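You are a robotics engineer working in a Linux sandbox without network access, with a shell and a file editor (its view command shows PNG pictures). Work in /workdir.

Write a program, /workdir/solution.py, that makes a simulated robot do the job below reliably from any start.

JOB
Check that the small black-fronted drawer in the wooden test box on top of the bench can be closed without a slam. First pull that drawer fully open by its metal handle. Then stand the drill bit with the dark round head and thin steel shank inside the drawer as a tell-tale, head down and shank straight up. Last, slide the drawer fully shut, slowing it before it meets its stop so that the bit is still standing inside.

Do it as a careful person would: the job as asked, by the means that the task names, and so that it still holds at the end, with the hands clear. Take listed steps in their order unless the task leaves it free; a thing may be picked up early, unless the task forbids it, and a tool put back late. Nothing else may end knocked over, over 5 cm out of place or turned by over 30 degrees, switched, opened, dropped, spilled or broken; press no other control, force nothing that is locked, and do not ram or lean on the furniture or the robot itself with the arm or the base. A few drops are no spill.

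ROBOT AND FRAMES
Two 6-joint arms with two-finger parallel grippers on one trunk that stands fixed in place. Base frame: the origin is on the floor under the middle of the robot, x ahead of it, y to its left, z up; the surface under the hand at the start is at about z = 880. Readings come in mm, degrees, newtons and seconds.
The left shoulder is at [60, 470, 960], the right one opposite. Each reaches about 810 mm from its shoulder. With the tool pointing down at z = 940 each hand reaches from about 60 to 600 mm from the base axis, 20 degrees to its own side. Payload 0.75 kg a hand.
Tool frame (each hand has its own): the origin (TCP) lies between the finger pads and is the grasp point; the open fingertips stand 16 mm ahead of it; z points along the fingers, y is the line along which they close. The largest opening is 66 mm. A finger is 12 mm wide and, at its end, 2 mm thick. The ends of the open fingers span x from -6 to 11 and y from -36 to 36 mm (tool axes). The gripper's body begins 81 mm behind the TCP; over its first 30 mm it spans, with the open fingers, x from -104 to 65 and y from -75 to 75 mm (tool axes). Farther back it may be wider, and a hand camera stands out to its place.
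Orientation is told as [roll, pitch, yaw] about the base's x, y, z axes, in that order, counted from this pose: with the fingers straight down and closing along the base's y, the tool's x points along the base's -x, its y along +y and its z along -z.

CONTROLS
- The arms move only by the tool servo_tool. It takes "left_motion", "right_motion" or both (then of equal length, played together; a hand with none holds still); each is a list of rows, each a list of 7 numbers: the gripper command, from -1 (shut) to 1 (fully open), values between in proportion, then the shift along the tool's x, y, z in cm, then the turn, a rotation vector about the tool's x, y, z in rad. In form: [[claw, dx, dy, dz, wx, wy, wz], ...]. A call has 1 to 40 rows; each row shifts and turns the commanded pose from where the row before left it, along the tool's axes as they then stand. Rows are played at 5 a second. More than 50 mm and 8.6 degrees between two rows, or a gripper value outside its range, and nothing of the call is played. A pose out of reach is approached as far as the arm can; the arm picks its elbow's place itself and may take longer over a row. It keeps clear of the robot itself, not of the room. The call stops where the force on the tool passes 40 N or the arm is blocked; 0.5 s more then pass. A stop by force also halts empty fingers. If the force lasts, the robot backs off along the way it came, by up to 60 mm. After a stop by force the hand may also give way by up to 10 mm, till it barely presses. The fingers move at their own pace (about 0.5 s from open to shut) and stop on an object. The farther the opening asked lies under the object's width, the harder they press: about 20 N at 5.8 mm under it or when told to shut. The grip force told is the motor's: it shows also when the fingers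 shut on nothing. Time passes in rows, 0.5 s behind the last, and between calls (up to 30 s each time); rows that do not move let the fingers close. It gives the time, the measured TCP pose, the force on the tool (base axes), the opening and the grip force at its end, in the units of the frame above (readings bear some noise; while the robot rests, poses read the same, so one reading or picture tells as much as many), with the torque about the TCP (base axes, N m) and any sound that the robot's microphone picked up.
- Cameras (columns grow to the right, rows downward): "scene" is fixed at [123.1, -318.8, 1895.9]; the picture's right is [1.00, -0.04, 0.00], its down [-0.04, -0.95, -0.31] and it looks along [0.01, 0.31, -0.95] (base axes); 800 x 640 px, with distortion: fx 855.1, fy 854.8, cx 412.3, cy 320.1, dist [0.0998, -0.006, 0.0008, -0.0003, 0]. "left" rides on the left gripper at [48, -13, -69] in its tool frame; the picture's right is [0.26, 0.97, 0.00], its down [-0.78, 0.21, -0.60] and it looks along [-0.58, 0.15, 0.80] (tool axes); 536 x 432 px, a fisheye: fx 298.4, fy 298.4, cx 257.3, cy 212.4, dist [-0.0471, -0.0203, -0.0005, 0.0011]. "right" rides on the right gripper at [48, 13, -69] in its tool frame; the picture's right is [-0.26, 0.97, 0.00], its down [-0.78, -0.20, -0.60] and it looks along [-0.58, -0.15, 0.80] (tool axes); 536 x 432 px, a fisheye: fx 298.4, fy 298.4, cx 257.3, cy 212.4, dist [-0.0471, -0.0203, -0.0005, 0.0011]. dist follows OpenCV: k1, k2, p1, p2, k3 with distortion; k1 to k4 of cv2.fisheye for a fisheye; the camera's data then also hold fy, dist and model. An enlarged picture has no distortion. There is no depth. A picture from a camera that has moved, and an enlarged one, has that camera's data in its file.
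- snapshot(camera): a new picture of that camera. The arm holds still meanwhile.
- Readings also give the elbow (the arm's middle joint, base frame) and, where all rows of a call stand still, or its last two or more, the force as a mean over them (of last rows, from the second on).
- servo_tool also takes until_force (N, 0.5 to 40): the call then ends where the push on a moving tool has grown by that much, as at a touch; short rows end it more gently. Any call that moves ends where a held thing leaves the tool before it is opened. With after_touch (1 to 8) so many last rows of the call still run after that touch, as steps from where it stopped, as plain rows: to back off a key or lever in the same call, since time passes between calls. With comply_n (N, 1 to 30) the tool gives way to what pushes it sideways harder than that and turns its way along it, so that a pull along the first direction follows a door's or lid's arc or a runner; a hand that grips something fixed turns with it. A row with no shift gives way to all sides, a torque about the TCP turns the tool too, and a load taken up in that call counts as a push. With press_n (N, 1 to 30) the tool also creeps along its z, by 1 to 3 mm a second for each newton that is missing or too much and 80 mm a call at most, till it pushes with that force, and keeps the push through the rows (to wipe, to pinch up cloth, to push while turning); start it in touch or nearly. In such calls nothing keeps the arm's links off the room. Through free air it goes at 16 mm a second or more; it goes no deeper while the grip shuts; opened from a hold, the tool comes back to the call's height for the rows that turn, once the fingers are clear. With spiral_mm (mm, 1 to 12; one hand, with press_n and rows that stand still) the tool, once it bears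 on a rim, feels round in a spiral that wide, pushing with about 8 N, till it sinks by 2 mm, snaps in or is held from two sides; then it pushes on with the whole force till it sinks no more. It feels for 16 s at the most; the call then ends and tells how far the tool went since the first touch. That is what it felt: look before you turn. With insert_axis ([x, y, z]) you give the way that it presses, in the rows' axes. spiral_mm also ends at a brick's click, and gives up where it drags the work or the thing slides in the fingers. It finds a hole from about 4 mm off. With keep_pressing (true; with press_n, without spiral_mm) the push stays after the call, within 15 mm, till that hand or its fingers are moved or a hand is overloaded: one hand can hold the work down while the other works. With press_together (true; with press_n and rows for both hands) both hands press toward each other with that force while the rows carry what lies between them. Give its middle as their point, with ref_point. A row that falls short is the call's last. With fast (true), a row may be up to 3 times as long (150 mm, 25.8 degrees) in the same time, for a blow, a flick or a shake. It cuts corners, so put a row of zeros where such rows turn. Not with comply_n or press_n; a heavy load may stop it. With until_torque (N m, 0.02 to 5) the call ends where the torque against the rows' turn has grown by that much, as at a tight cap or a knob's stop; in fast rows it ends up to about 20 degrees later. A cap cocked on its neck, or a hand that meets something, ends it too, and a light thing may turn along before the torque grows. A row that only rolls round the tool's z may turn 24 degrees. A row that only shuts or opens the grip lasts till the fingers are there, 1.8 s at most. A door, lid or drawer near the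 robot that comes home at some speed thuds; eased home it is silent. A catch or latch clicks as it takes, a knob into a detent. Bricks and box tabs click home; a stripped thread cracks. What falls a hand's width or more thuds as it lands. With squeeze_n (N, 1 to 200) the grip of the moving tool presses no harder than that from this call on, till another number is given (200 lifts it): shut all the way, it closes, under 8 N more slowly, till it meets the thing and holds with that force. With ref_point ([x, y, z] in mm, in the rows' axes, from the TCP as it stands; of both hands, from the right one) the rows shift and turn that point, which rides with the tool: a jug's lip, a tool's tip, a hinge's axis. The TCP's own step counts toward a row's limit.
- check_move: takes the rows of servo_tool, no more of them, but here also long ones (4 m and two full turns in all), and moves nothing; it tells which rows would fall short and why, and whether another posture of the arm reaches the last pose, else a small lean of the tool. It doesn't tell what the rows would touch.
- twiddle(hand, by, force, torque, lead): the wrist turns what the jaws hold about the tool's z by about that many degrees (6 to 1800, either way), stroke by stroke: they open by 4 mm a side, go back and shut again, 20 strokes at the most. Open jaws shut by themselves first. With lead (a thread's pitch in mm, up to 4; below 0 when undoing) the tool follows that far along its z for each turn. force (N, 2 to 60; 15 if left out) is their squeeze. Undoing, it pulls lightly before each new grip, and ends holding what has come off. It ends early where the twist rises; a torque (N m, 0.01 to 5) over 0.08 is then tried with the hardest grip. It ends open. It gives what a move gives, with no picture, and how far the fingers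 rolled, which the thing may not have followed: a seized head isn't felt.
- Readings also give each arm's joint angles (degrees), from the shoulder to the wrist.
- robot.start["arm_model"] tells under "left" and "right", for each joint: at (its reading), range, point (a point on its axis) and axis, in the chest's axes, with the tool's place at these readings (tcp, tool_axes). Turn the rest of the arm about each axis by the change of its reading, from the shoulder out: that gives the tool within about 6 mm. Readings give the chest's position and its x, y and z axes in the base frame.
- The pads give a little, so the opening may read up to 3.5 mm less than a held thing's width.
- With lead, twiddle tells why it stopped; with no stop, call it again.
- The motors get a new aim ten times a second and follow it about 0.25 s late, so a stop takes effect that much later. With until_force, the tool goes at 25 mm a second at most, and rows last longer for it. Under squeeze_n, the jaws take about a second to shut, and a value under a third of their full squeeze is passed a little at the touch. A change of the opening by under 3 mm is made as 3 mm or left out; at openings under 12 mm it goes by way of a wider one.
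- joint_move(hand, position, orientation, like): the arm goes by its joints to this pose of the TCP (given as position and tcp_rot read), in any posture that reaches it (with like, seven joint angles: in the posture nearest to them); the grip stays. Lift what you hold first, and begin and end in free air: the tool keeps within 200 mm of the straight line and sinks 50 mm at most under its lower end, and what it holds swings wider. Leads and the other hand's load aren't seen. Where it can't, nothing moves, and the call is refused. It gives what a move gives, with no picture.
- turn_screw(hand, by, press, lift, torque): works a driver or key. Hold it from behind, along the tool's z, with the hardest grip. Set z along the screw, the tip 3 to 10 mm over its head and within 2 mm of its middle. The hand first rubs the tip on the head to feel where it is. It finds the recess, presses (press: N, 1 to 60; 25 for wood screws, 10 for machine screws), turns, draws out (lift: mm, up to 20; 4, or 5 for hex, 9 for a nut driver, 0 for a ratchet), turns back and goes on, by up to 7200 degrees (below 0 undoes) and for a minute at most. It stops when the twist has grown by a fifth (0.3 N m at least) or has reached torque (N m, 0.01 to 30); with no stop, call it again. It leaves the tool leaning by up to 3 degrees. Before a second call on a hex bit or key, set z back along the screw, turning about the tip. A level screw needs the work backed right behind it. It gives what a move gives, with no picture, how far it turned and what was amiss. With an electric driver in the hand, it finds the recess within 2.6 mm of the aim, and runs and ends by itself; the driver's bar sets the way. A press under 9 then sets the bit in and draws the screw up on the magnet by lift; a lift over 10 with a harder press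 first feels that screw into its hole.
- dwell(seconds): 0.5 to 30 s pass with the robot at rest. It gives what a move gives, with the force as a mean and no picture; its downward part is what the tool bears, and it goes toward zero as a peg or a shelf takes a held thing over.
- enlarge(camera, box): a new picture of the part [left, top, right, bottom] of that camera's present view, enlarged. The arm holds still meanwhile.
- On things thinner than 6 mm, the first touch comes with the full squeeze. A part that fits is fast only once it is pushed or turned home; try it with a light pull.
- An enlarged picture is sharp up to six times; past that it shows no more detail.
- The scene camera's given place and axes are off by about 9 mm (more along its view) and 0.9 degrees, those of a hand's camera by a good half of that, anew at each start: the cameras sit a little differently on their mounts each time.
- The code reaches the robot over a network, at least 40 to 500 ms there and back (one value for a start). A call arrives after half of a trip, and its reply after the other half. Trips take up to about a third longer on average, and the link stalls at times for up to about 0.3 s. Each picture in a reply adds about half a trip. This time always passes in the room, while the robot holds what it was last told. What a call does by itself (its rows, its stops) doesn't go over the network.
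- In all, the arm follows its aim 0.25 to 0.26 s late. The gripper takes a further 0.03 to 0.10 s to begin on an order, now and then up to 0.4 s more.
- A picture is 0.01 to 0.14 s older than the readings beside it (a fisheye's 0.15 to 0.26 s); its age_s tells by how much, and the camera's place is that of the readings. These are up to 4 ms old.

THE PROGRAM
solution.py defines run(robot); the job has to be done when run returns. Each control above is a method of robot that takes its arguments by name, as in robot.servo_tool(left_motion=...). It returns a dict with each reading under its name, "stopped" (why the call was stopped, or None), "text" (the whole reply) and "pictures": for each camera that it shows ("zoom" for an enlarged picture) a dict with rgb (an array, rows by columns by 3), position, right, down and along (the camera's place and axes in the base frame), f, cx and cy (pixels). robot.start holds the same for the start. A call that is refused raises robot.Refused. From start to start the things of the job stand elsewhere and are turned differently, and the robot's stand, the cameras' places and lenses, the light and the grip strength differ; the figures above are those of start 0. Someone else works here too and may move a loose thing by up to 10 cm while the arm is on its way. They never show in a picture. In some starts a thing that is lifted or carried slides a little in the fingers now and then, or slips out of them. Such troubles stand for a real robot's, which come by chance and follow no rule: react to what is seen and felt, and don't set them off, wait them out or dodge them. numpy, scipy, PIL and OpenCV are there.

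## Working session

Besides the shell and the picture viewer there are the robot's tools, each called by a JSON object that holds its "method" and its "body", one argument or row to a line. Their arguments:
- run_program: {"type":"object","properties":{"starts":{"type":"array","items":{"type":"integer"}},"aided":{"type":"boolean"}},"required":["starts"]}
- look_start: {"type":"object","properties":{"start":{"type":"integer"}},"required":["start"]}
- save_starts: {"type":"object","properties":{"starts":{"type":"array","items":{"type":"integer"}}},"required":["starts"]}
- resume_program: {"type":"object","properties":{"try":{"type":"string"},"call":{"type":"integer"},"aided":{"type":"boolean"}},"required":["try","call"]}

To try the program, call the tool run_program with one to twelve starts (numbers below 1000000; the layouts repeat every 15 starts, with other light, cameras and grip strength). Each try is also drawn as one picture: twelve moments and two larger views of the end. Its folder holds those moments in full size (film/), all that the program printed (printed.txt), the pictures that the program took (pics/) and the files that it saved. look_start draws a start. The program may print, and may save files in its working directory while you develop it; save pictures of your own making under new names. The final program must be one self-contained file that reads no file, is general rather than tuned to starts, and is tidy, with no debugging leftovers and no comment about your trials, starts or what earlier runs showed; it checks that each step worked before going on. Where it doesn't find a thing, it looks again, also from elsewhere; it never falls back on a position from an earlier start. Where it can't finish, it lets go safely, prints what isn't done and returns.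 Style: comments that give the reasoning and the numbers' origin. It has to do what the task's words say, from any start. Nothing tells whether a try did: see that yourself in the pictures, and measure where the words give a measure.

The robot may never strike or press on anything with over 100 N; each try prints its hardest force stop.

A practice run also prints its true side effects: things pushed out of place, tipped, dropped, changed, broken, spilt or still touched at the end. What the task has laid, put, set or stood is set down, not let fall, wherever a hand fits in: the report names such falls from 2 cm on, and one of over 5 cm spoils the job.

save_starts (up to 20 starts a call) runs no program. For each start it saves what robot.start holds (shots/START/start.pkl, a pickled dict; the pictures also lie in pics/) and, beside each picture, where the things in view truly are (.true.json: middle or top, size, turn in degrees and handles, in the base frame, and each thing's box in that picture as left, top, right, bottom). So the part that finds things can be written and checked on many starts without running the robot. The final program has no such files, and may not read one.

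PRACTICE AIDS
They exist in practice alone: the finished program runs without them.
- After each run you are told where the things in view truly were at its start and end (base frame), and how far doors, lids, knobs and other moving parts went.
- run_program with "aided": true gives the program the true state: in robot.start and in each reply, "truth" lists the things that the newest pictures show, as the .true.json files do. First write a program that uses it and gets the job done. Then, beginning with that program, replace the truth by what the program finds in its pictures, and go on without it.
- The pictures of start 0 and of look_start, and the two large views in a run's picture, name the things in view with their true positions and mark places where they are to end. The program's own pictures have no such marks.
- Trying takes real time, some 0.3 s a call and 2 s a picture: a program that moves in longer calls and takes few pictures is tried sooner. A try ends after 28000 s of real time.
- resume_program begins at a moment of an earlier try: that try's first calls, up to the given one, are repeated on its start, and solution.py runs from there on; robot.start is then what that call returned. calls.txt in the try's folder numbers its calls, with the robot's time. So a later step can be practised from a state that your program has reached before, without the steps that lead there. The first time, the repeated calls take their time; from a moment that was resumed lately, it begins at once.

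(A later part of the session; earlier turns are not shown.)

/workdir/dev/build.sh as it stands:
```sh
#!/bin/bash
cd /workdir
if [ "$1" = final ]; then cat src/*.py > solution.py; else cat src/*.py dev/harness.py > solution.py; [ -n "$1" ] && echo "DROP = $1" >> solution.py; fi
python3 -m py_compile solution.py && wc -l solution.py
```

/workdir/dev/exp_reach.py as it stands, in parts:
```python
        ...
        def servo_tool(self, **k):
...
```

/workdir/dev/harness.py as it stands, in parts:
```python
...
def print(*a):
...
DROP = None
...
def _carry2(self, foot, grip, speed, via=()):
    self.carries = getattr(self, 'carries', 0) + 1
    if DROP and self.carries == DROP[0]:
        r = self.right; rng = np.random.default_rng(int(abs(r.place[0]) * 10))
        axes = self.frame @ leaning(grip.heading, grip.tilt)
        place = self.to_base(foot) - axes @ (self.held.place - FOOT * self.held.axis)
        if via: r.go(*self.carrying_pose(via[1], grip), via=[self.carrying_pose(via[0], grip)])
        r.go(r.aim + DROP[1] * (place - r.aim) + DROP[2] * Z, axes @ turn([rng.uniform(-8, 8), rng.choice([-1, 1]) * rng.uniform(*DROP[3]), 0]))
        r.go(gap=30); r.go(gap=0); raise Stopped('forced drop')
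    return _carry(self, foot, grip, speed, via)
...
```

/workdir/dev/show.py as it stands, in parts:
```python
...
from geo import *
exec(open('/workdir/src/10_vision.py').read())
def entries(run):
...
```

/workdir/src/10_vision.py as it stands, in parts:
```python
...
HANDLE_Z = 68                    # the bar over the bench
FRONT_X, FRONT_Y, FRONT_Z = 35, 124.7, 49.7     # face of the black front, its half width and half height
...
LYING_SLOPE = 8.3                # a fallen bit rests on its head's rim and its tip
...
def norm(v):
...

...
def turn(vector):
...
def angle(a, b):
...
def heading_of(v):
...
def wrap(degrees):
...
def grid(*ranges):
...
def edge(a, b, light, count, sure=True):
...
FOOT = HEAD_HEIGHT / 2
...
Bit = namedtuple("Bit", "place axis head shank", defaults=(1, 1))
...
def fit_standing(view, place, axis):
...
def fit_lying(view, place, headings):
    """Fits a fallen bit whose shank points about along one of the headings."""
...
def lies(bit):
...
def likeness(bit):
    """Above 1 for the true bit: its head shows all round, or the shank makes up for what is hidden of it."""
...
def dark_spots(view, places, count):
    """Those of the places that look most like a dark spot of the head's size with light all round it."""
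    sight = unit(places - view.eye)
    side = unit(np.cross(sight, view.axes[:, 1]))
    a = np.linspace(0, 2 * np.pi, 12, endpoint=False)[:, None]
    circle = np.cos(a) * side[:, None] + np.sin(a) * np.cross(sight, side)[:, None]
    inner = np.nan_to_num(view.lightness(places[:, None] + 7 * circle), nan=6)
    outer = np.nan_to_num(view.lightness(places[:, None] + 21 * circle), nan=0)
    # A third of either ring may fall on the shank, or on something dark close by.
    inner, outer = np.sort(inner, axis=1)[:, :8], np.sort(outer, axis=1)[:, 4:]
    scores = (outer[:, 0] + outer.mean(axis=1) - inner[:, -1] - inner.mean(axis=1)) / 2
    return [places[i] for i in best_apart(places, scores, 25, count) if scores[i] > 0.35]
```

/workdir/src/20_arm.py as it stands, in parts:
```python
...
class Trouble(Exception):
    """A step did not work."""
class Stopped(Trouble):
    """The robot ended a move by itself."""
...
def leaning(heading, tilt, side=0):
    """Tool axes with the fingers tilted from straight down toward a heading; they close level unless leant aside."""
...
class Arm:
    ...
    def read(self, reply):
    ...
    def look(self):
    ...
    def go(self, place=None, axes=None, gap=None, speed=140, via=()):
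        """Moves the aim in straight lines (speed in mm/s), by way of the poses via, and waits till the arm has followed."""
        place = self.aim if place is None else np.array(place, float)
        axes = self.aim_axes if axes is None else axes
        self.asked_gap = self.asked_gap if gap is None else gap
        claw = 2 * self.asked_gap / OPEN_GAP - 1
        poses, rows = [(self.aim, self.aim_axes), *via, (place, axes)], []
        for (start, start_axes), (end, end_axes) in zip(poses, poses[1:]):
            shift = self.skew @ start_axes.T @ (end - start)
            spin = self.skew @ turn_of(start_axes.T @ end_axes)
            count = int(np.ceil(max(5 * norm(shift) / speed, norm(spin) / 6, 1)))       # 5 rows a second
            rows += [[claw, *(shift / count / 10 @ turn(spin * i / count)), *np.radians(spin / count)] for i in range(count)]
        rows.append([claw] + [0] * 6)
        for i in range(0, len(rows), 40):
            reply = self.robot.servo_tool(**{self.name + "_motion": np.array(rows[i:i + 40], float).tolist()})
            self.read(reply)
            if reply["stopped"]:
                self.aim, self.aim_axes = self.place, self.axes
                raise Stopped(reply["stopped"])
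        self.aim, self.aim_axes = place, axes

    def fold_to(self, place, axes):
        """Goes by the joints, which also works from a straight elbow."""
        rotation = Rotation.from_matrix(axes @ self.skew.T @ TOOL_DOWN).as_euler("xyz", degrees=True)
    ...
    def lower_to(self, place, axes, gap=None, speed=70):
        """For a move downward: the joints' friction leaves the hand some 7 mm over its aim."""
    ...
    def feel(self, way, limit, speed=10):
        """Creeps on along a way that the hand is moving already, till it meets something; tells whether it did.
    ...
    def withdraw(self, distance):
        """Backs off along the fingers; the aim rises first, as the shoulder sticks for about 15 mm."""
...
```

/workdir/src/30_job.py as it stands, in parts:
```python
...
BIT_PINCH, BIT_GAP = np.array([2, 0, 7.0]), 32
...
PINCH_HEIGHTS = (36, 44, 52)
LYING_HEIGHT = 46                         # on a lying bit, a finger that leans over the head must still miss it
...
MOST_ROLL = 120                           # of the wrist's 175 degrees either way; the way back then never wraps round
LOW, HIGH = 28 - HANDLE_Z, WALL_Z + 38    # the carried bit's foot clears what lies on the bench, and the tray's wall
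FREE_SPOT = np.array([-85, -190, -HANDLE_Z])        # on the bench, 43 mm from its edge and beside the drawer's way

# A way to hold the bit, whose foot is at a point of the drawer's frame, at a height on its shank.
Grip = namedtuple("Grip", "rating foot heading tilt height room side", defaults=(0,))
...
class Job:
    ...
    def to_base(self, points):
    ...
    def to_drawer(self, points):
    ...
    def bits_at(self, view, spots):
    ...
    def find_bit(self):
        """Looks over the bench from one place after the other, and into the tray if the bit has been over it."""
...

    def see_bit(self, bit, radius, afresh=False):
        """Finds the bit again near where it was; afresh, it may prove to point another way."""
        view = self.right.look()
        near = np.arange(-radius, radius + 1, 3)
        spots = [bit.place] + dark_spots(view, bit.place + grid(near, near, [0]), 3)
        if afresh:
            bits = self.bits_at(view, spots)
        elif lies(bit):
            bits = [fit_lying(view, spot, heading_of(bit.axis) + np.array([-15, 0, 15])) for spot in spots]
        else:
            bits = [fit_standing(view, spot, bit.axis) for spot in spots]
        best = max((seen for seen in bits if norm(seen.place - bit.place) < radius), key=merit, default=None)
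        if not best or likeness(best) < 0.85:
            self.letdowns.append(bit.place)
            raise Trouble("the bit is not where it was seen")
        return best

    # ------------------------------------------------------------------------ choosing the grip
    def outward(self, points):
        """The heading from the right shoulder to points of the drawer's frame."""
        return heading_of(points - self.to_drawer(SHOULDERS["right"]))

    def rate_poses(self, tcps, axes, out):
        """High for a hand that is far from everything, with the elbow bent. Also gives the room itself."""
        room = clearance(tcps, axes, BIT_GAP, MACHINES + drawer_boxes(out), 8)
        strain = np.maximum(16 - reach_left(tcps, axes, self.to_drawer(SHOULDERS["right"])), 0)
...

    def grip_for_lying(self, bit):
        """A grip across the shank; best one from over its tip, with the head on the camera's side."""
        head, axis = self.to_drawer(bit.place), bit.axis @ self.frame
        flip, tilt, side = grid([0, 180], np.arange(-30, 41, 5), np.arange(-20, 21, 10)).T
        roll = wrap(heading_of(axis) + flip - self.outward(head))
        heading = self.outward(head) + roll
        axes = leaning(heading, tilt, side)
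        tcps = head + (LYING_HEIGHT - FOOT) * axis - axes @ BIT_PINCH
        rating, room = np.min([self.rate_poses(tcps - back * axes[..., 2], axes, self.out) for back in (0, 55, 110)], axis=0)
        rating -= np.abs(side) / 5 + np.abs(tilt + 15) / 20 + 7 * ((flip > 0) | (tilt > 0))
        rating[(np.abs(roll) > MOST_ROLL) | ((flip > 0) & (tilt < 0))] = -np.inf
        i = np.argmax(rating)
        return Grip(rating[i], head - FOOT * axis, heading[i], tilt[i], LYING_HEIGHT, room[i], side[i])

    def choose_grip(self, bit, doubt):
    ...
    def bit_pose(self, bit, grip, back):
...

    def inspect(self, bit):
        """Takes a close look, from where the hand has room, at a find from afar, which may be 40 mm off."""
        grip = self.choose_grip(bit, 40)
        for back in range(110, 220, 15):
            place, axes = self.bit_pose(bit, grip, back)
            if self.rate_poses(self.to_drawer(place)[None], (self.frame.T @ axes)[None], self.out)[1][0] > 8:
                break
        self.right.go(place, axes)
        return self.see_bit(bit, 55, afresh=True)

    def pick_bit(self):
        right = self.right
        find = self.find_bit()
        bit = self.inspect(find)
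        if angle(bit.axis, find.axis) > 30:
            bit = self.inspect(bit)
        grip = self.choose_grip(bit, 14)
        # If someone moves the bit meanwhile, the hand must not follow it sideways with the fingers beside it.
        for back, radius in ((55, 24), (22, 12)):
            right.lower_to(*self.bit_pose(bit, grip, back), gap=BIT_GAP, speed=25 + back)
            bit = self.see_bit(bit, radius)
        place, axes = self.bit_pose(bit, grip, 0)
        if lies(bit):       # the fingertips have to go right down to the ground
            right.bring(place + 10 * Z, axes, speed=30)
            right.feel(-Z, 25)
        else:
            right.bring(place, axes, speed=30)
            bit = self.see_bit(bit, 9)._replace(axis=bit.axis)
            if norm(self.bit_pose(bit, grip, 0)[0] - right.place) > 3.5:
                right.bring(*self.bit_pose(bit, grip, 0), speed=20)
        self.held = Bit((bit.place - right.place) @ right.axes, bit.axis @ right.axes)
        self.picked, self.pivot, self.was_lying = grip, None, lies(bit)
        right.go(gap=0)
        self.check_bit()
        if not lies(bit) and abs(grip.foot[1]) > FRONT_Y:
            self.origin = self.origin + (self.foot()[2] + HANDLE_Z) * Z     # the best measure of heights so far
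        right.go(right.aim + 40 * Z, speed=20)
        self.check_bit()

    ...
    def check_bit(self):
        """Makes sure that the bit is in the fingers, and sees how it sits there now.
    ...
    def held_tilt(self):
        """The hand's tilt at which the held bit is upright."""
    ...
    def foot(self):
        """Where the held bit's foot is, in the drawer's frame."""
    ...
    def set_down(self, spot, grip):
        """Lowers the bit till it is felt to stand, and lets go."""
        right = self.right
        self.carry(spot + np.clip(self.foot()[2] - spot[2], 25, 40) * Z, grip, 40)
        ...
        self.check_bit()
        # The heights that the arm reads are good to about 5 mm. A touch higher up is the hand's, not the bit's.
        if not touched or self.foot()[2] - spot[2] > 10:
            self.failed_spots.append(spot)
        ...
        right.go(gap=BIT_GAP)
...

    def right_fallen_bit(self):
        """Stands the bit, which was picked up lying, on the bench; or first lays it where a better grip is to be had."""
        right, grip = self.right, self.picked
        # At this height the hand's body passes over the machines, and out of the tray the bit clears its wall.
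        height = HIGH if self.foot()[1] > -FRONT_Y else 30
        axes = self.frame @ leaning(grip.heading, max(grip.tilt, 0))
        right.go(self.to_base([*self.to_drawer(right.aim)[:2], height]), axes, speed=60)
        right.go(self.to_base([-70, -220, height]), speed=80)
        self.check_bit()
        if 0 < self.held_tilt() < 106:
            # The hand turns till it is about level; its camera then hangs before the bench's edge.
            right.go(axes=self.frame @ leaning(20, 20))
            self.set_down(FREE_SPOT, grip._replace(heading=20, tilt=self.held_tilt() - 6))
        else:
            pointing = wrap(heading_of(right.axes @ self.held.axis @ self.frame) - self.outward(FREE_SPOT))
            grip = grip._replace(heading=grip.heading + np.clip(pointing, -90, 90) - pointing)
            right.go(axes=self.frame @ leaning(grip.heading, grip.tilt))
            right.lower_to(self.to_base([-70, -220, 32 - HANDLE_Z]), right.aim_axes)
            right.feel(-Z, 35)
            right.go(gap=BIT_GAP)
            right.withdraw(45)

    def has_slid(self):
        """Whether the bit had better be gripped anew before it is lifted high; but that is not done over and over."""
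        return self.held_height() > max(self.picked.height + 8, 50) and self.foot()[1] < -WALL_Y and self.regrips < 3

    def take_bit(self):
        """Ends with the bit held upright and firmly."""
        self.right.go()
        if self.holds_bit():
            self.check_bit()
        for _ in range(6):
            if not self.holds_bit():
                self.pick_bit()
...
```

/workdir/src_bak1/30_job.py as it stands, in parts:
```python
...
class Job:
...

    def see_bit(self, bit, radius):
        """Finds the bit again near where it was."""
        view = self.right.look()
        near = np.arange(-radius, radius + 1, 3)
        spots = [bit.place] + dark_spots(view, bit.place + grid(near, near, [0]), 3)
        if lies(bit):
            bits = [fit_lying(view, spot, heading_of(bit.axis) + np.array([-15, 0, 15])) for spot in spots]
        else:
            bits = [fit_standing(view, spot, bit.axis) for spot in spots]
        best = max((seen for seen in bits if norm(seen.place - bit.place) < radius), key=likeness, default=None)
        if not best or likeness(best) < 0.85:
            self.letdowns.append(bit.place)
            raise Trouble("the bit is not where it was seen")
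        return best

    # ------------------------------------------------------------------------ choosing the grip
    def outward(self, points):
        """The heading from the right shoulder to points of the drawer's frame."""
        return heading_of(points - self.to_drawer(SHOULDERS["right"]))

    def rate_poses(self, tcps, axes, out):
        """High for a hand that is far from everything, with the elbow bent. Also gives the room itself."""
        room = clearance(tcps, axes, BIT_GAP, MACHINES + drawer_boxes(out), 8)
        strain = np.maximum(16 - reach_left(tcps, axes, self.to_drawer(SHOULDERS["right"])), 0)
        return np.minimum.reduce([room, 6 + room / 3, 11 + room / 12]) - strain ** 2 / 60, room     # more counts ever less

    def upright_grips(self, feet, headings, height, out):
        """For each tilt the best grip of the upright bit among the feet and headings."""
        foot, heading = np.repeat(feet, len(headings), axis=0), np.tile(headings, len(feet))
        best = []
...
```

```bash
cd /workdir && rm -rf src_bak2 && cp -r src src_bak2 && python3 - <<'EOF'
p='src/20_arm.py'; s=open(p).read()
s=s.replace("""        rows.append([claw] + [0] * 6)
        for i in range(0, len(rows), 40):
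            reply = self.robot.servo_tool(**{self.name + "_motion": np.array(rows[i:i + 40], float).tolist()})
            self.read(reply)
            if reply["stopped"]:
                self.aim, self.aim_axes = self.place, self.axes
                raise Stopped(reply["stopped"])
        self.aim, self.aim_axes = place, axes
""","""        rows.append([claw] + [0] * 6)
        self.aim, self.aim_axes = place, axes
        for i in range(0, len(rows), 40):
            reply = self.robot.servo_tool(**{self.name + "_motion": np.array(rows[i:i + 40], float).tolist()})
            self.read(reply)
            if reply["stopped"] or "out of reach" in reply["text"]:
                self.aim, self.aim_axes = self.place, self.axes         # the robot goes on from where it got to
                break
        if reply["stopped"]:
            raise Stopped(reply["stopped"])
""")
open(p,'w').write(s)

p='src/30_job.py'; s=open(p).read()
old=s[s.index("    def see_bit(self, bit, radius, afresh=False):"):s.index("    # ------------------------------------------------------------------------ choosing the grip")]
new='''    def see_bit(self, bit, radius):
        """Finds the bit again near where it was."""
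        view = self.right.look()
        spots = spots_near(view, bit.place, radius)
        if lies(bit):
            bits = [fit_lying(view, spot, heading_of(bit.axis) + np.array([-15, 0, 15])) for spot in spots]
        else:
            bits = [fit_standing(view, spot, bit.axis) for spot in spots]
        best = best_near(bits, bit, radius)
        if likeness(best) < 0.85:
            self.letdowns.append(bit.place)
            raise Trouble("the bit is not where it was seen")
        return best

    def see_how_it_rests(self, find):
        """A standing bit looks just like one that lies pointing away from the camera, so it is seen from two sides."""
        standing, lying = [], []
        for aside in (35, -35):
            heading = self.outward(self.to_drawer(find.place)) + aside
            self.hover(find._replace(axis=Z), Grip(0, None, heading, 25, PINCH_HEIGHTS[0], 0))
            view = self.right.look()
            bits = self.bits_at(view, spots_near(view, find.place, 55))
            standing.append(best_near([bit for bit in bits if not lies(bit)], find, 55))
            lying.append(best_near([bit for bit in bits if lies(bit)], find, 55))
        lead = sum(map(likeness, lying)) - sum(map(likeness, standing))
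        same_way = angle(lying[0].axis, lying[1].axis) < 25
        return max(lying if lead > (0 if same_way else 0.4) else standing, key=likeness)

'''
s=s.replace(old,new)
old=s[s.index("    def inspect(self, bit):"):s.index("        grip = self.choose_grip(bit, 14)")]
new='''    def hover(self, bit, grip):
        """Brings the hand before a bit that was seen from afar, as near as it has room."""
        for back in range(110, 220, 15):
            place, axes = self.bit_pose(bit, grip, back)
            if self.rate_poses(self.to_drawer(place)[None], (self.frame.T @ axes)[None], self.out)[1][0] > 8:
                break
        self.right.go(place, axes)

    def pick_bit(self):
        right = self.right
        bit = self.find_bit()
        if self.may_lie:
            bit = self.see_how_it_rests(bit)
        # A find from afar may be 40 mm off, one from near 14 mm.
        self.hover(bit, self.choose_grip(bit, 40))
        bit = self.see_bit(bit, 55)
'''
s=s.replace(old,new)
s=s.replace("for back, radius in ((55, 24), (22, 12)):","for back, radius in ((55, 24), (30 if lies(bit) else 22, 12)):")
s=s.replace("""        rating -= np.abs(side) / 5 + np.abs(tilt + 15) / 20 + 7 * ((flip > 0) | (tilt > 0))
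""","""        rating -= np.abs(side) / 5 + np.abs(tilt) / 10 + 9 * ((flip > 0) | (tilt > 20))
""")
s=s.replace("np.arange(-30, 41, 5), np.arange(-20, 21, 10)).T","np.arange(-15, 36, 5), np.arange(-20, 21, 10)).T")
s=s.replace("""        if not touched or self.foot()[2] - spot[2] > 10:""","""        if not touched or self.foot()[2] - spot[2] > min(10 + 6 * len(self.failed_spots), 22):""")
s=s.replace("""        # The heights that the arm reads are good to about 5 mm. A touch higher up is the hand's, not the bit's.
""","""        # The heights that the arm reads are mostly good to 5 mm, so a touch well higher up is the hand's, not
        # the bit's. If that happens at one spot after the other, it is the reading that is off.
""")
old=s[s.index("    def right_fallen_bit(self):"):s.index("    def has_slid(self):")]
new='''    def right_fallen_bit(self):
        """Stands the bit, which was picked up lying, on the bench; or first lays it so that a better grip is to be had."""
        right, grip = self.right, self.picked
        # At this height the hand's body passes over the machines, and out of the tray the bit clears its wall.
        height = HIGH if self.foot()[1] > -FRONT_Y else 30
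        axes = self.frame @ leaning(grip.heading, max(grip.tilt, 0))
        right.go(self.to_base([*self.to_drawer(right.aim)[:2], height]), axes, speed=60)
        right.go(self.to_base([*LYING_SPOT[:2], height]), speed=80)
        self.check_bit()
        if 0 < self.held_tilt() < 124:
            # The hand turns till it is about level, and its camera hangs before the bench's edge. What
            # is left of the bit's lean is less than the 33 degrees at which it would tip.
            right.go(axes=self.frame @ leaning(20, 20))
            self.set_down(FREE_SPOT, grip._replace(heading=20, tilt=min(self.held_tilt() - 4, 98)))
        else:
            right.go(axes=self.frame @ leaning(self.heading_for_laying(), grip.tilt))
            right.lower_to(self.to_base(LYING_SPOT + 22 * Z), right.aim_axes)
            right.feel(-Z, 35)
            right.go(gap=BIT_GAP)
            right.withdraw(45)

    def heading_for_laying(self):
        """The hand's heading that leaves most room both to lay the held bit down and to grip it anew."""
        right, grip = self.right, self.picked
        headings = self.outward(LYING_SPOT) + np.arange(-MOST_ROLL, MOST_ROLL + 1, 15)
        axes = leaning(headings, grip.tilt)
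        now = self.rate_poses(LYING_SPOT - axes @ BIT_PINCH, axes, self.out)[0]
        pointings = heading_of(right.axes @ self.held.axis) + headings - grip.heading
        later = [self.grip_for_lying(Bit(self.to_base(LYING_SPOT) - (LYING_HEIGHT - FOOT) * axis, axis)).rating
                 for axis in turn(np.outer(pointings, Z)) @ turn(LYING_SLOPE * Y) @ X]
        return headings[np.argmax(np.minimum(now, later))]

'''
s=s.replace(old,new)
s=s.replace("""FREE_SPOT = np.array([-85, -190, -HANDLE_Z])        # on the bench, 43 mm from its edge and beside the drawer's way
""","""FREE_SPOT = np.array([-85, -190, -HANDLE_Z])        # on the bench, 43 mm from its edge and beside the drawer's way
LYING_SPOT = np.array([-70, -205, 10 - HANDLE_Z])   # the pinch of a bit that lies there, whichever way it points
""")
open(p,'w').write(s)

p='src/10_vision.py'; s=open(p).read()
s+='''

def spots_near(view, place, radius):
    near = np.arange(-radius, radius + 1, 3)
    return [place] + dark_spots(view, place + grid(near, near, [0]), 3)


def best_near(bits, known, radius):
    near = [bit for bit in bits if norm(bit.place - known.place) < radius]
    return max(near, key=likeness, default=known._replace(head=0, shank=0))
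'''
s=s.replace("if scores[i] > 0.35]\n\n\n\n\ndef spots_near","if scores[i] > 0.35]\n\n\ndef spots_near")
s=s.rstrip('\n')+'\n\n\n'
open(p,'w').write(s)
EOF
tail -18 src/10_vision.py; cat > dev/plan3.py <<'EOF'
import sys,time; sys.path.insert(0,'/workdir/dev')
from geo import *
import glob
for f in sorted(glob.glob('/workdir/src/*.py')): exec(open(f).read())
np.set_printoptions(suppress=True,precision=1,linewidth=200)
def job(H):
    j=Job.__new__(Job);j.origin=j.shut=H;j.frame=np.eye(3);j.handle=H-220*X;j.failed_spots=[];return j
class R: pass
for H in ([368,160,948],[468,160,948],[468,60,948],[368,110,948]):
    j=job(np.array(H,float)); print(H)
    for mid in ([-70,-160],[-20,-220],[-70,-260]):
      o=[]
      for h in range(0,360,45):
        ax=turn(h*Z)@turn(LYING_SLOPE*Y)@X; head=np.array([*mid,-57.])-28*ax
        g=j.grip_for_lying(Bit(j.to_base(head),ax)); F=abs(wrap(g.heading-h))>90
        t='%s%d/%d r%d'%('F' if F else 't',g.tilt,g.side,g.room)
        if F or g.tilt>20:
            j.right=R(); j.right.axes=leaning(g.heading,g.tilt); j.held=Bit(0,ax@j.right.axes); j.picked=g
            t0=time.time(); hh=j.heading_for_laying(); dt=time.time()-t0; A=leaning(hh,g.tilt)[None]
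            ax2=turn((hh-g.heading)*Z)@ax; g2=j.grip_for_lying(Bit(j.to_base(LYING_SPOT)-39*ax2,ax2))
            t+='>%d r%d>%s%d r%d'%(heading_of(ax2),j.rate_poses(LYING_SPOT-A@BIT_PINCH,A,220)[1][0],'F' if abs(wrap(g2.heading-heading_of(ax2)))>90 else 't',g2.tilt,g2.room)
        o.append(t)
      print(mid,' | '.join(o))
print(dt)
EOF
python3 dev/plan3.py
```

```text
    inner = np.nan_to_num(view.lightness(places[:, None] + 7 * circle), nan=6)
    outer = np.nan_to_num(view.lightness(places[:, None] + 21 * circle), nan=0)
    # A third of either ring may fall on the shank, or on something dark close by.
    inner, outer = np.sort(inner, axis=1)[:, :8], np.sort(outer, axis=1)[:, 4:]
    scores = (outer[:, 0] + outer.mean(axis=1) - inner[:, -1] - inner.mean(axis=1)) / 2
    return [places[i] for i in best_apart(places, scores, 25, count) if scores[i] > 0.35]


def spots_near(view, place, radius):
    near = np.arange(-radius, radius + 1, 3)
    return [place] + dark_spots(view, place + grid(near, near, [0]), 3)


def best_near(bits, known, radius):
    near = [bit for bit in bits if norm(bit.place - known.place) < radius]
    return max(near, key=likeness, default=known._replace(head=0, shank=0))


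[368, 160, 948]
[-70, -160] t15/20 r8 | t20/10 r7 | t20/-10 r14 | t20/-20 r17 | t0/-20 r18 | F20/10 r20>165 r7>t0 r27 | F10/-10 r18>-29 r10>t10 r21 | t0/20 r17
[-20, -220] t35/0 r9>45 r42>t20 r37 | t35/-10 r10>45 r42>t20 r37 | t15/-20 r6 | t-15/-20 r9 | F35/0 r21>-134 r42>F20 r37 | F35/0 r21>-134 r42>F20 r37 | F20/-20 r8>165 r7>t0 r27 | t20/20 r5
[-70, -260] t20/0 r21 | t20/0 r29 | t20/0 r24 | t-5/0 r20 | F25/0 r53>165 r5>t0 r27 | F30/0 r62>165 r3>t0 r27 | F5/0 r22>-29 r15>t10 r21 | t0/10 r24
[468, 160, 948]
[-70, -160] t15/20 r8 | t20/10 r7 | t20/-10 r14 | t20/-20 r17 | F15/20 r8>126 r8>t10 r20 | F20/10 r20>-128 r33>F25 r41 | F10/-10 r18>-23 r15>t15 r20 | t0/20 r17
[-20, -220] t35/0 r9>51 r47>t20 r33 | t35/-10 r10>51 r47>t20 r33 | t15/-20 r6 | t-15/-20 r9 | F35/0 r21>-128 r47>F25 r41 | F35/0 r21>-128 r47>F25 r41 | F20/-20 r8>-128 r33>F25 r41 | t20/20 r5
[-70, -260] t20/0 r21 | t20/0 r29 | t20/0 r24 | t-5/0 r20 | F25/0 r53>-128 r41>F25 r41 | F30/0 r62>-128 r44>F25 r41 | F5/0 r22>-8 r11>t15 r22 | t0/10 r24
[468, 60, 948]
[-70, -160] t15/20 r8 | t20/10 r7 | t20/-10 r14 | t20/-20 r17 | F15/20 r8>-16 r9>t15 r24 | F20/10 r20>-16 r5>t15 r24 | F10/-10 r18>-16 r9>t15 r24 | t0/20 r17
[-20, -220] t35/0 r9>43 r41>t20 r36 | t35/-10 r10>43 r41>t20 r36 | t15/-20 r6 | t-15/-20 r9 | F35/0 r21>-136 r41>F20 r36 | F35/0 r21>-136 r41>F20 r36 | F20/-20 r8>-16 r5>t15 r24 | t20/20 r5
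[-70, -260] t20/0 r21 | t20/0 r29 | t20/0 r24 | t-5/0 r20 | F25/0 r53>-136 r41>F20 r36 | F30/0 r62>-136 r40>F20 r36 | F5/0 r22>-31 r16>t10 r22 | t0/10 r24
[368, 110, 948]
[-70, -160] t15/20 r8 | t20/10 r7 | t20/-10 r14 | t20/-20 r17 | F15/20 r8>-17 r11>t15 r23 | F20/10 r20>162 r5>t0 r30 | F10/-10 r18>-17 r11>t15 r23 | t0/20 r17
[-20, -220] t35/0 r9>42 r40>t20 r36 | t35/-10 r10>42 r40>t20 r36 | t15/-20 r6 | t-15/-20 r9 | F35/0 r21>-137 r40>F20 r36 | F35/0 r21>-137 r40>F20 r36 | F20/-20 r8>162 r5>t0 r30 | t20/20 r5
[-70, -260] t20/0 r21 | t20/0 r29 | t20/0 r24 | t-5/0 r20 | F25/0 r53>-137 r40>F20 r36 | F30/0 r62>-137 r40>F20 r36 | F5/0 r22>-32 r16>t10 r22 | t0/10 r24
2.365248441696167
```

```bash
cd /workdir && python3 - <<'EOF'
p='src/30_job.py'; s=open(p).read()
s=s.replace('''    def grip_for_lying(self, bit):
        """A grip across the shank; best one from over its tip, with the head on the camera's side."""''','''    def grip_for_lying(self, bit, detour=9):
        """A grip across the shank. Only one from about straight above, with the head on the camera's side, lets the
        hand stand the bit up; any other means laying it down once more, and so is rated lower by detour.
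        """''')
s=s.replace("+ 9 * ((flip > 0) | (tilt > 20))","+ detour * ((flip > 0) | (tilt > 20))")
s=s.replace("* axis, axis)).rating","* axis, axis), 99).rating")
s=s.replace("right.go(axes=self.frame @ leaning(self.heading_for_laying(), grip.tilt))","tilt = min(grip.tilt, 15)\n            right.go(axes=self.frame @ leaning(self.heading_for_laying(tilt), tilt))")
s=s.replace("def heading_for_laying(self):","def heading_for_laying(self, tilt):").replace("axes = leaning(headings, grip.tilt)\n","axes = leaning(headings, tilt)\n")
s=s.replace("LYING_SPOT + 22 * Z","LYING_SPOT + 30 * Z").replace("right.feel(-Z, 35)","right.feel(-Z, 45)")
s=s.replace("[-70, -205, 10 - HANDLE_Z]","[-70, -215, 10 - HANDLE_Z]")
open(p,'w').write(s)
s=open('dev/plan3.py').read()
s=s.replace("j.heading_for_laying()","j.heading_for_laying(min(g.tilt,15))").replace("A=leaning(hh,g.tilt)","A=leaning(hh,min(g.tilt,15))").replace("        o.append(t)","            o.append(t)")
open('dev/plan3.py','w').write(s)
EOF
python3 dev/plan3.py
```

```text
[368, 160, 948]
[-70, -160] F20/10 r20>165 r18>t0 r24 | F10/-10 r18>-14 r16>t15 r18
[-20, -220] t35/0 r9>45 r28>t20 r37 | t35/-10 r10>45 r28>t20 r37 | F35/0 r21>165 r18>t0 r24 | F35/0 r21>165 r18>t0 r24 | F20/-20 r8>165 r18>t0 r24
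[-70, -260] F25/0 r53>165 r18>t0 r24 | F30/0 r62>165 r18>t0 r24 | F5/0 r22>-14 r19>t15 r18
[468, 160, 948]
[-70, -160] F15/20 r8>155 r15>t0 r30 | F20/10 r20>155 r15>t0 r30 | F10/-10 r18>-24 r12>t15 r28
[-20, -220] t35/0 r9>50 r31>t20 r38 | t35/-10 r10>50 r31>t20 r38 | F35/0 r21>155 r15>t0 r30 | F35/0 r21>155 r15>t0 r30 | F20/-20 r8>155 r15>t0 r30
[-70, -260] F25/0 r53>155 r15>t0 r30 | F30/0 r62>155 r15>t0 r30 | F5/0 r22>-9 r13>t20 r21
[468, 60, 948]
[-70, -160] F15/20 r8>147 r14>t0 r20 | F20/10 r20>147 r14>t0 r20 | F10/-10 r18>-17 r18>t15 r18
[-20, -220] t35/0 r9>42 r27>t20 r36 | t35/-10 r10>42 r27>t20 r36 | F35/0 r21>147 r14>t0 r20 | F35/0 r21>147 r14>t0 r20 | F20/-20 r8>147 r14>t0 r20
[-70, -260] F25/0 r53>147 r14>t0 r20 | F30/0 r62>147 r14>t0 r20 | F5/0 r22>-17 r21>t15 r18
[368, 110, 948]
[-70, -160] F15/20 r8>161 r18>t0 r24 | F20/10 r20>161 r18>t0 r24 | F10/-10 r18>-18 r17>t15 r18
[-20, -220] t35/0 r9>41 r27>t20 r35 | t35/-10 r10>41 r27>t20 r35 | F35/0 r21>161 r18>t0 r24 | F35/0 r21>161 r18>t0 r24 | F20/-20 r8>161 r18>t0 r24
[-70, -260] F25/0 r53>161 r18>t0 r24 | F30/0 r62>161 r18>t0 r24 | F5/0 r22>-18 r22>t15 r18
2.5288188457489014
```

```bash
cd /workdir && python3 - <<'EOF'
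p='dev/harness.py'; s=open(p).read()
s=s.replace("""        r.go(r.aim + DROP[1] * (place - r.aim) + DROP[2] * Z, axes @ turn([rng.uniform(-8, 8), rng.choice([-1, 1]) * rng.uniform(*DROP[3]), 0]))
""","""        az = rng.uniform(0, 360)
        r.go(r.aim + DROP[1] * (place - r.aim) + DROP[2] * Z, turn(turn(az * Z) @ X * rng.uniform(*DROP[3])) @ axes)
""")
open(p,'w').write(s)
EOF
dev/build.sh "(1, 0.5, 20, (40, 46))"
```

```text
1324 solution.py
```

{"method": "run_program", "body": {
  "starts": [15,26,148,156,157,159],
  "aided": true
}}

```text
start 15: the program ran to its end; ended at 362 s after 123 calls; force stops 0; side effects: cup bit tipped; cup bit on the floor; cup bit was dropped, not set down; picture: runs/040_start15/film.png
truly, at the start (base frame, mm): test drawer middle [523.0, 110.0, 937.0], slid to 0.0 (shut 0.0, open 220.0); 26 mm cup bit middle [291.0, -266.0, 914.0], turned -130.0 degrees; runner tester switch middle [397.0, -90.0, 978.0], turned to -0.0 degrees (shut 0.0, open 90.0); runner tester zero button middle [403.0, -90.0, 920.0], slid to -0.0 (shut 0.0, open 5.0); branding press ram middle [469.0, -360.0, 1043.0], slid to -0.0 (shut 0.0, open 44.0); dowels drawer middle [444.0, 44.0, 716.0], slid to 0.0 (shut 0.0, open 336.0); blank plaque middle [289.0, -435.0, 889.0], turned -90.0 degrees
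truly, at the end (base frame, mm): test drawer middle [303.0, 110.0, 937.0], slid to 220.0 (shut 0.0, open 220.0); 26 mm cup bit middle [212.0, -273.0, 10.0], turned -82.0 degrees; test drawer tray top [319.0, 110.0, 919.0], turned -90.0 degrees; runner tester switch middle [397.0, -90.0, 978.0], turned to -0.0 degrees (shut 0.0, open 90.0); runner tester zero button middle [403.0, -90.0, 920.0], slid to -0.0 (shut 0.0, open 5.0); branding press ram middle [469.0, -360.0, 1043.0], slid to -0.0 (shut 0.0, open 44.0); dowels drawer middle [444.0, 44.0, 716.0], slid to 0.0 (shut 0.0, open 336.0); blank plaque middle [289.0, -435.0, 889.0], turned -90.0 degrees
truly, parts that move: test drawer slides from 0 (shut) to 220 (open) mm: 0 at the start, 0 to 220 on the way, 220 at the end; runner tester switch turns from 0 (shut) to 90 (open) degrees: -0 at the start, -0 to -0 on the way, -0 at the end; runner tester zero button slides from 0 (shut) to 5 (open) mm: -0 at the start, -0 to -0 on the way, -0 at the end; branding press ram slides from 0 (shut) to 44 (open) mm: -0 at the start, -0 to -0 on the way, -0 at the end; dowels drawer slides from 0 (shut) to 336 (open) mm: 0 at the start, 0 to 0 on the way, 0 at the end; die heater switch turns from 0 (shut) to 90 (open) degrees: -0 at the start, -0 to -0 on the way, -0 at the end; branding press lever turns from 0 (shut) to 80 (open) degrees: -0 at the start, -0 to -0 on the way, -0 at the end; screws drawer slides from 0 (shut) to 336 (open) mm: 0 at the start, 0 to 0 on the way, 0 at the end
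Trying again: forced drop.
Trying again: the bit was not found.
Trying again: the bit was not found.
Trying again: the bit was not found.
Trying again: the bit was not found.
Trying again: the bit was not found.
Trying again: the bit was not found.
Giving up: there is no room for the hand at the bit. Not done: the bit does not stand in the drawer; the drawer is not shut on the

start 26: the program ran to its end; ended at 239 s after 132 calls; force stops 0; side effects: none; picture: runs/040_start26/film.png
truly, at the start (base frame, mm): test drawer middle [523.0, 110.0, 937.0], slid to 0.0 (shut 0.0, open 220.0); 26 mm cup bit middle [279.0, -286.0, 914.0], turned -178.0 degrees; runner tester switch middle [397.0, -90.0, 978.0], turned to -0.0 degrees (shut 0.0, open 90.0); runner tester zero button middle [403.0, -90.0, 920.0], slid to -0.0 (shut 0.0, open 5.0); grooved carcass middle [370.0, 452.0, 927.0], turned 180.0 degrees; branding press ram middle [469.0, -360.0, 1043.0], slid to -0.0 (shut 0.0, open 44.0); dowels drawer middle [444.0, 44.0, 716.0], slid to 0.0 (shut 0.0, open 336.0)
truly, at the end (base frame, mm): test drawer middle [523.0, 110.0, 937.0], slid to -0.0 (shut 0.0, open 220.0); 26 mm cup bit middle [539.0, 128.0, 953.0], turned -108.0 degrees; runner tester switch middle [397.0, -90.0, 978.0], turned to -0.0 degrees (shut 0.0, open 90.0); runner tester zero button middle [403.0, -90.0, 920.0], slid to -0.0 (shut 0.0, open 5.0); dowels drawer middle [444.0, 44.0, 716.0], slid to 0.0 (shut 0.0, open 336.0); branding press ram middle [469.0, -360.0, 1043.0], slid to -0.0 (shut 0.0, open 44.0); grooved carcass middle [370.0, 452.0, 927.0], turned 180.0 degrees; blank plaque middle [289.0, -511.0, 889.0], turned -90.0 degrees; die heater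 switch middle [347.0, -515.0, 928.0], turned to -0.0 degrees (shut 0.0, open 90.0); branding press lever middle [473.0, -415.0, 1280.0], turned to -0.0 degrees (shut 0.0, open 80.0)
truly, parts that move: test drawer slides from 0 (shut) to 220 (open) mm: 0 at the start, 0 to 220 on the way, -0 at the end; runner tester switch turns from 0 (shut) to 90 (open) degrees: -0 at the start, -0 to -0 on the way, -0 at the end; runner tester zero button slides from 0 (shut) to 5 (open) mm: -0 at the start, -0 to -0 on the way, -0 at the end; branding press ram slides from 0 (shut) to 44 (open) mm: -0 at the start, -0 to -0 on the way, -0 at the end; dowels drawer slides from 0 (shut) to 336 (open) mm: 0 at the start, 0 to 0 on the way, 0 at the end; die heater switch turns from 0 (shut) to 90 (open) degrees: -0 at the start, -0 to -0 on the way, -0 at the end; branding press lever turns from 0 (shut) to 80 (open) degrees: -0 at the start, -0 to -0 on the way, -0 at the end; screws drawer slides from 0 (shut) to 336 (open) mm: 0 at the start, 0 to 0 on the way, 0 at the end
Trying again: forced drop.

start 148: the program ran to its end; ended at 352 s after 204 calls; force stops 1, the hardest at 40 N; side effects: none; picture: runs/040_start148/film.png
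truly, at the start (base frame, mm): test drawer middle [623.0, 60.0, 937.0], slid to 0.0 (shut 0.0, open 220.0); 26 mm cup bit middle [365.0, -89.0, 914.0], turned -100.0 degrees; test drawer tray top [639.0, 60.0, 919.0], turned -90.0 degrees; runner tester switch middle [497.0, -140.0, 978.0], turned to -0.0 degrees (shut 0.0, open 90.0); runner tester zero button middle [503.0, -140.0, 920.0], slid to -0.0 (shut 0.0, open 5.0); blank plaque middle [389.0, -281.0, 889.0], turned -90.0 degrees; grooved carcass middle [470.0, 402.0, 927.0], turned 180.0 degrees; branding press ram middle [569.0, -410.0, 1043.0], slid to -0.0 (shut 0.0, open 44.0)
truly, at the end (base frame, mm): test drawer middle [623.0, 60.0, 937.0], slid to -0.0 (shut 0.0, open 220.0); 26 mm cup bit middle [617.0, 58.0, 953.0], turned -22.0 degrees; runner tester switch middle [497.0, -140.0, 978.0], turned to -0.0 degrees (shut 0.0, open 90.0); blank plaque middle [389.0, -283.0, 889.0], turned -91.0 degrees; runner tester zero button middle [503.0, -140.0, 920.0], slid to -0.0 (shut 0.0, open 5.0); branding press ram middle [569.0, -410.0, 1043.0], slid to -0.0 (shut 0.0, open 44.0); dowels drawer middle [544.0, -6.0, 716.0], slid to 0.0 (shut 0.0, open 336.0); grooved carcass middle [470.0, 402.0, 927.0], turned 180.0 degrees; branding press lever middle [573.0, -465.0, 1280.0], turned to -0.0 degrees (shut 0.0, open 80.0); die heater switch middle [447.0, -565.0, 928.0], turned to -0.0 degrees (shut 0.0, open 90.0)
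truly, parts that move: test drawer slides from 0 (shut) to 220 (open) mm: 0 at the start, 0 to 220 on the way, -0 at the end; runner tester switch turns from 0 (shut) to 90 (open) degrees: -0 at the start, -0 to -0 on the way, -0 at the end; runner tester zero button slides from 0 (shut) to 5 (open) mm: -0 at the start, -0 to -0 on the way, -0 at the end; branding press ram slides from 0 (shut) to 44 (open) mm: -0 at the start, -0 to -0 on the way, -0 at the end; die heater switch turns from 0 (shut) to 90 (open) degrees: -0 at the start, -0 to -0 on the way, -0 at the end; dowels drawer slides from 0 (shut) to 336 (open) mm: 0 at the start, 0 to 0 on the way, 0 at the end; branding press lever turns from 0 (shut) to 80 (open) degrees: -0 at the start, -0 to -0 on the way, -0 at the end; screws drawer slides from 0 (shut) to 336 (open) mm: 0 at the start, 0 to 0 on the way, 0 at the end
Trying again: forced drop.

start 156: the program ran to its end; ended at 219 s after 121 calls; force stops 0; side effects: none; picture: runs/040_start156/film.png
truly, at the start (base frame, mm): test drawer middle [523.0, 160.0, 937.0], slid to 0.0 (shut 0.0, open 220.0); 26 mm cup bit middle [359.0, -197.0, 914.0], turned 110.0 degrees; runner tester switch middle [397.0, -40.0, 978.0], turned to -0.0 degrees (shut 0.0, open 90.0); runner tester zero button middle [403.0, -40.0, 920.0], slid to -0.0 (shut 0.0, open 5.0); grooved carcass middle [370.0, 502.0, 927.0], turned 180.0 degrees; branding press ram middle [469.0, -310.0, 1043.0], slid to -0.0 (shut 0.0, open 44.0); dowels drawer middle [444.0, 94.0, 716.0], slid to 0.0 (shut 0.0, open 336.0); mortised block middle [590.0, 482.0, 899.0], turned 180.0 degrees; branding press lever middle [473.0, -365.0, 1280.0], turned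 to -0.0 degrees (shut 0.0, open 80.0); cable sleeve middle [540.0, 592.0, 894.0], turned -180.0 degrees
truly, at the end (base frame, mm): test drawer middle [523.0, 160.0, 937.0], slid to -0.0 (shut 0.0, open 220.0); 26 mm cup bit middle [493.0, 121.0, 953.0], turned 119.0 degrees; runner tester switch middle [397.0, -40.0, 978.0], turned to -0.0 degrees (shut 0.0, open 90.0); runner tester zero button middle [403.0, -40.0, 920.0], slid to -0.0 (shut 0.0, open 5.0); branding press ram middle [469.0, -310.0, 1043.0], slid to -0.0 (shut 0.0, open 44.0); dowels drawer middle [444.0, 94.0, 716.0], slid to 0.0 (shut 0.0, open 336.0); grooved carcass middle [370.0, 502.0, 927.0], turned 180.0 degrees; die heater switch middle [347.0, -465.0, 928.0], turned to -0.0 degrees (shut 0.0, open 90.0); branding press lever middle [473.0, -365.0, 1280.0], turned to -0.0 degrees (shut 0.0, open 80.0); blank plaque middle [289.0, -480.0, 889.0], turned -90.0 degrees; mortised block middle [590.0, 482.0, 899.0], turned 180.0 degrees
truly, parts that move: test drawer slides from 0 (shut) to 220 (open) mm: 0 at the start, 0 to 220 on the way, -0 at the end; runner tester switch turns from 0 (shut) to 90 (open) degrees: -0 at the start, -0 to -0 on the way, -0 at the end; runner tester zero button slides from 0 (shut) to 5 (open) mm: -0 at the start, -0 to -0 on the way, -0 at the end; branding press ram slides from 0 (shut) to 44 (open) mm: -0 at the start, -0 to -0 on the way, -0 at the end; dowels drawer slides from 0 (shut) to 336 (open) mm: 0 at the start, 0 to 0 on the way, 0 at the end; branding press lever turns from 0 (shut) to 80 (open) degrees: -0 at the start, -0 to -0 on the way, -0 at the end; die heater switch turns from 0 (shut) to 90 (open) degrees: -0 at the start, -0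 to -0 on the way, -0 at the end; screws drawer slides from 0 (shut) to 336 (open) mm: 0 at the start, 0 to 0 on the way, 0 at the end
Trying again: stopped in row 9 (right hand): the arm was blocked (forearm on something outside); the commanded pose is now the mea

start 157: the program ran to its end; ended at 459 s after 156 calls; force stops 4, the hardest at 47 N; side effects: cup bit tipped; cup bit is still touched; cup bit was dropped, not set down; 26 mm cup bit was let fall 10 cm into its place; picture: runs/040_start157/film.png
truly, at the start (base frame, mm): test drawer middle [523.0, 160.0, 937.0], slid to 0.0 (shut 0.0, open 220.0); 26 mm cup bit middle [267.0, -131.0, 914.0], turned 87.0 degrees; runner tester switch middle [397.0, -40.0, 978.0], turned to -0.0 degrees (shut 0.0, open 90.0); runner tester zero button middle [403.0, -40.0, 920.0], slid to -0.0 (shut 0.0, open 5.0); blank plaque middle [289.0, -208.0, 889.0], turned -90.0 degrees; branding press ram middle [469.0, -310.0, 1043.0], slid to -0.0 (shut 0.0, open 44.0); dowels drawer middle [444.0, 94.0, 716.0], slid to 0.0 (shut 0.0, open 336.0); branding press lever middle [473.0, -365.0, 1280.0], turned to -0.0 degrees (shut 0.0, open 80.0); die heater switch middle [347.0, -465.0, 928.0], turned to -0.0 degrees (shut 0.0, open 90.0)
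truly, at the end (base frame, mm): test drawer middle [303.0, 160.0, 937.0], slid to 220.0 (shut 0.0, open 220.0); 26 mm cup bit middle [204.0, -33.0, 851.0], turned 19.0 degrees; test drawer tray top [319.0, 160.0, 919.0], turned -90.0 degrees; runner tester switch middle [397.0, -40.0, 978.0], turned to -0.0 degrees (shut 0.0, open 90.0); runner tester zero button middle [403.0, -40.0, 920.0], slid to -0.0 (shut 0.0, open 5.0); branding press ram middle [469.0, -310.0, 1043.0], slid to -0.0 (shut 0.0, open 44.0); blank plaque middle [289.0, -208.0, 889.0], turned -90.0 degrees; branding press lever middle [473.0, -365.0, 1280.0], turned to -0.0 degrees (shut 0.0, open 80.0); dowels drawer middle [444.0, 94.0, 716.0], slid to 0.0 (shut 0.0, open 336.0)
truly, parts that move: test drawer slides from 0 (shut) to 220 (open) mm: 0 at the start, 0 to 220 on the way, 220 at the end; runner tester switch turns from 0 (shut) to 90 (open) degrees: -0 at the start, -0 to -0 on the way, -0 at the end; runner tester zero button slides from 0 (shut) to 5 (open) mm: -0 at the start, -0 to -0 on the way, -0 at the end; branding press ram slides from 0 (shut) to 44 (open) mm: -0 at the start, -0 to -0 on the way, -0 at the end; dowels drawer slides from 0 (shut) to 336 (open) mm: 0 at the start, 0 to 0 on the way, 0 at the end; branding press lever turns from 0 (shut) to 80 (open) degrees: -0 at the start, -0 to -0 on the way, -0 at the end; die heater switch turns from 0 (shut) to 90 (open) degrees: -0 at the start, -0 to -0 on the way, -0 at the end; screws drawer slides from 0 (shut) to 336 (open) mm: 0 at the start, 0 to 0 on the way, 0 at the end
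Trying again: forced drop.
Trying again: stopped in row 23 (right hand): the force on the tool passed its limit at 44 N (the readings are from after the stop
Trying again: stopped in row 11 (right hand): the force on the tool passed its limit at 40 N (the readings are from after the stop
Trying again: the bit was not found.
Trying again: stopped in row 7 (right hand): the force on the tool passed its limit at 40 N (the readings are from after the stop)
Trying again: stopped in row 20 (right hand): the force on the tool passed its limit at 47 N (the readings are from after the stop
Trying again: the bit was not found.
Giving up: there is no room for the hand at the bit. Not done: the bit does not stand in the drawer; the drawer is not shut on the

start 159: the program ran to its end; ended at 474 s after 254 calls; force stops 0; side effects: none; picture: runs/040_start159/film.png
truly, at the start (base frame, mm): test drawer middle [523.0, 160.0, 937.0], slid to 0.0 (shut 0.0, open 220.0); 26 mm cup bit middle [325.0, -325.0, 914.0], turned -129.0 degrees; runner tester switch middle [397.0, -40.0, 978.0], turned to -0.0 degrees (shut 0.0, open 90.0); runner tester zero button middle [403.0, -40.0, 920.0], slid to -0.0 (shut 0.0, open 5.0); branding press ram middle [469.0, -310.0, 1043.0], slid to -0.0 (shut 0.0, open 44.0); grooved carcass middle [370.0, 502.0, 927.0], turned 180.0 degrees; branding press lever middle [473.0, -365.0, 1280.0], turned to -0.0 degrees (shut 0.0, open 80.0); blank plaque middle [289.0, -423.0, 889.0], turned -90.0 degrees; die heater switch middle [347.0, -465.0, 928.0], turned to -0.0 degrees (shut 0.0, open 90.0); dowels drawer middle [444.0, 94.0, 716.0], slid to 0.0 (shut 0.0, open 336.0)
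truly, at the end (base frame, mm): test drawer middle [523.0, 160.0, 937.0], slid to -0.0 (shut 0.0, open 220.0); 26 mm cup bit middle [470.0, 127.0, 953.0], turned -161.0 degrees; runner tester switch middle [397.0, -40.0, 978.0], turned to -0.0 degrees (shut 0.0, open 90.0); runner tester zero button middle [403.0, -40.0, 920.0], slid to -0.0 (shut 0.0, open 5.0); branding press ram middle [469.0, -310.0, 1043.0], slid to -0.0 (shut 0.0, open 44.0); dowels drawer middle [444.0, 94.0, 716.0], slid to 0.0 (shut 0.0, open 336.0); grooved carcass middle [370.0, 502.0, 927.0], turned 180.0 degrees; blank plaque middle [289.0, -423.0, 889.0], turned -90.0 degrees; branding press lever middle [473.0, -365.0, 1280.0], turned to -0.0 degrees (shut 0.0, open 80.0); die heater switch middle [347.0, -465.0, 928.0], turned to -0.0 degrees (shut 0.0, open 90.0); mortised block middle [590.0, 482.0, 899.0], turned 180.0 degrees
truly, parts that move: test drawer slides from 0 (shut) to 220 (open) mm: 0 at the start, 0 to 220 on the way, -0 at the end; runner tester switch turns from 0 (shut) to 90 (open) degrees: -0 at the start, -0 to -0 on the way, -0 at the end; runner tester zero button slides from 0 (shut) to 5 (open) mm: -0 at the start, -0 to -0 on the way, -0 at the end; branding press ram slides from 0 (shut) to 44 (open) mm: -0 at the start, -0 to -0 on the way, -0 at the end; branding press lever turns from 0 (shut) to 80 (open) degrees: -0 at the start, -0 to -0 on the way, -0 at the end; die heater switch turns from 0 (shut) to 90 (open) degrees: -0 at the start, -0 to -0 on the way, -0 at the end; dowels drawer slides from 0 (shut) to 336 (open) mm: 0 at the start, 0 to 0 on the way, 0 at the end; screws drawer slides from 0 (shut) to 336 (open) mm: 0 at the start, 0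 to 0 on the way, 0 at the end
Trying again: forced drop.
```

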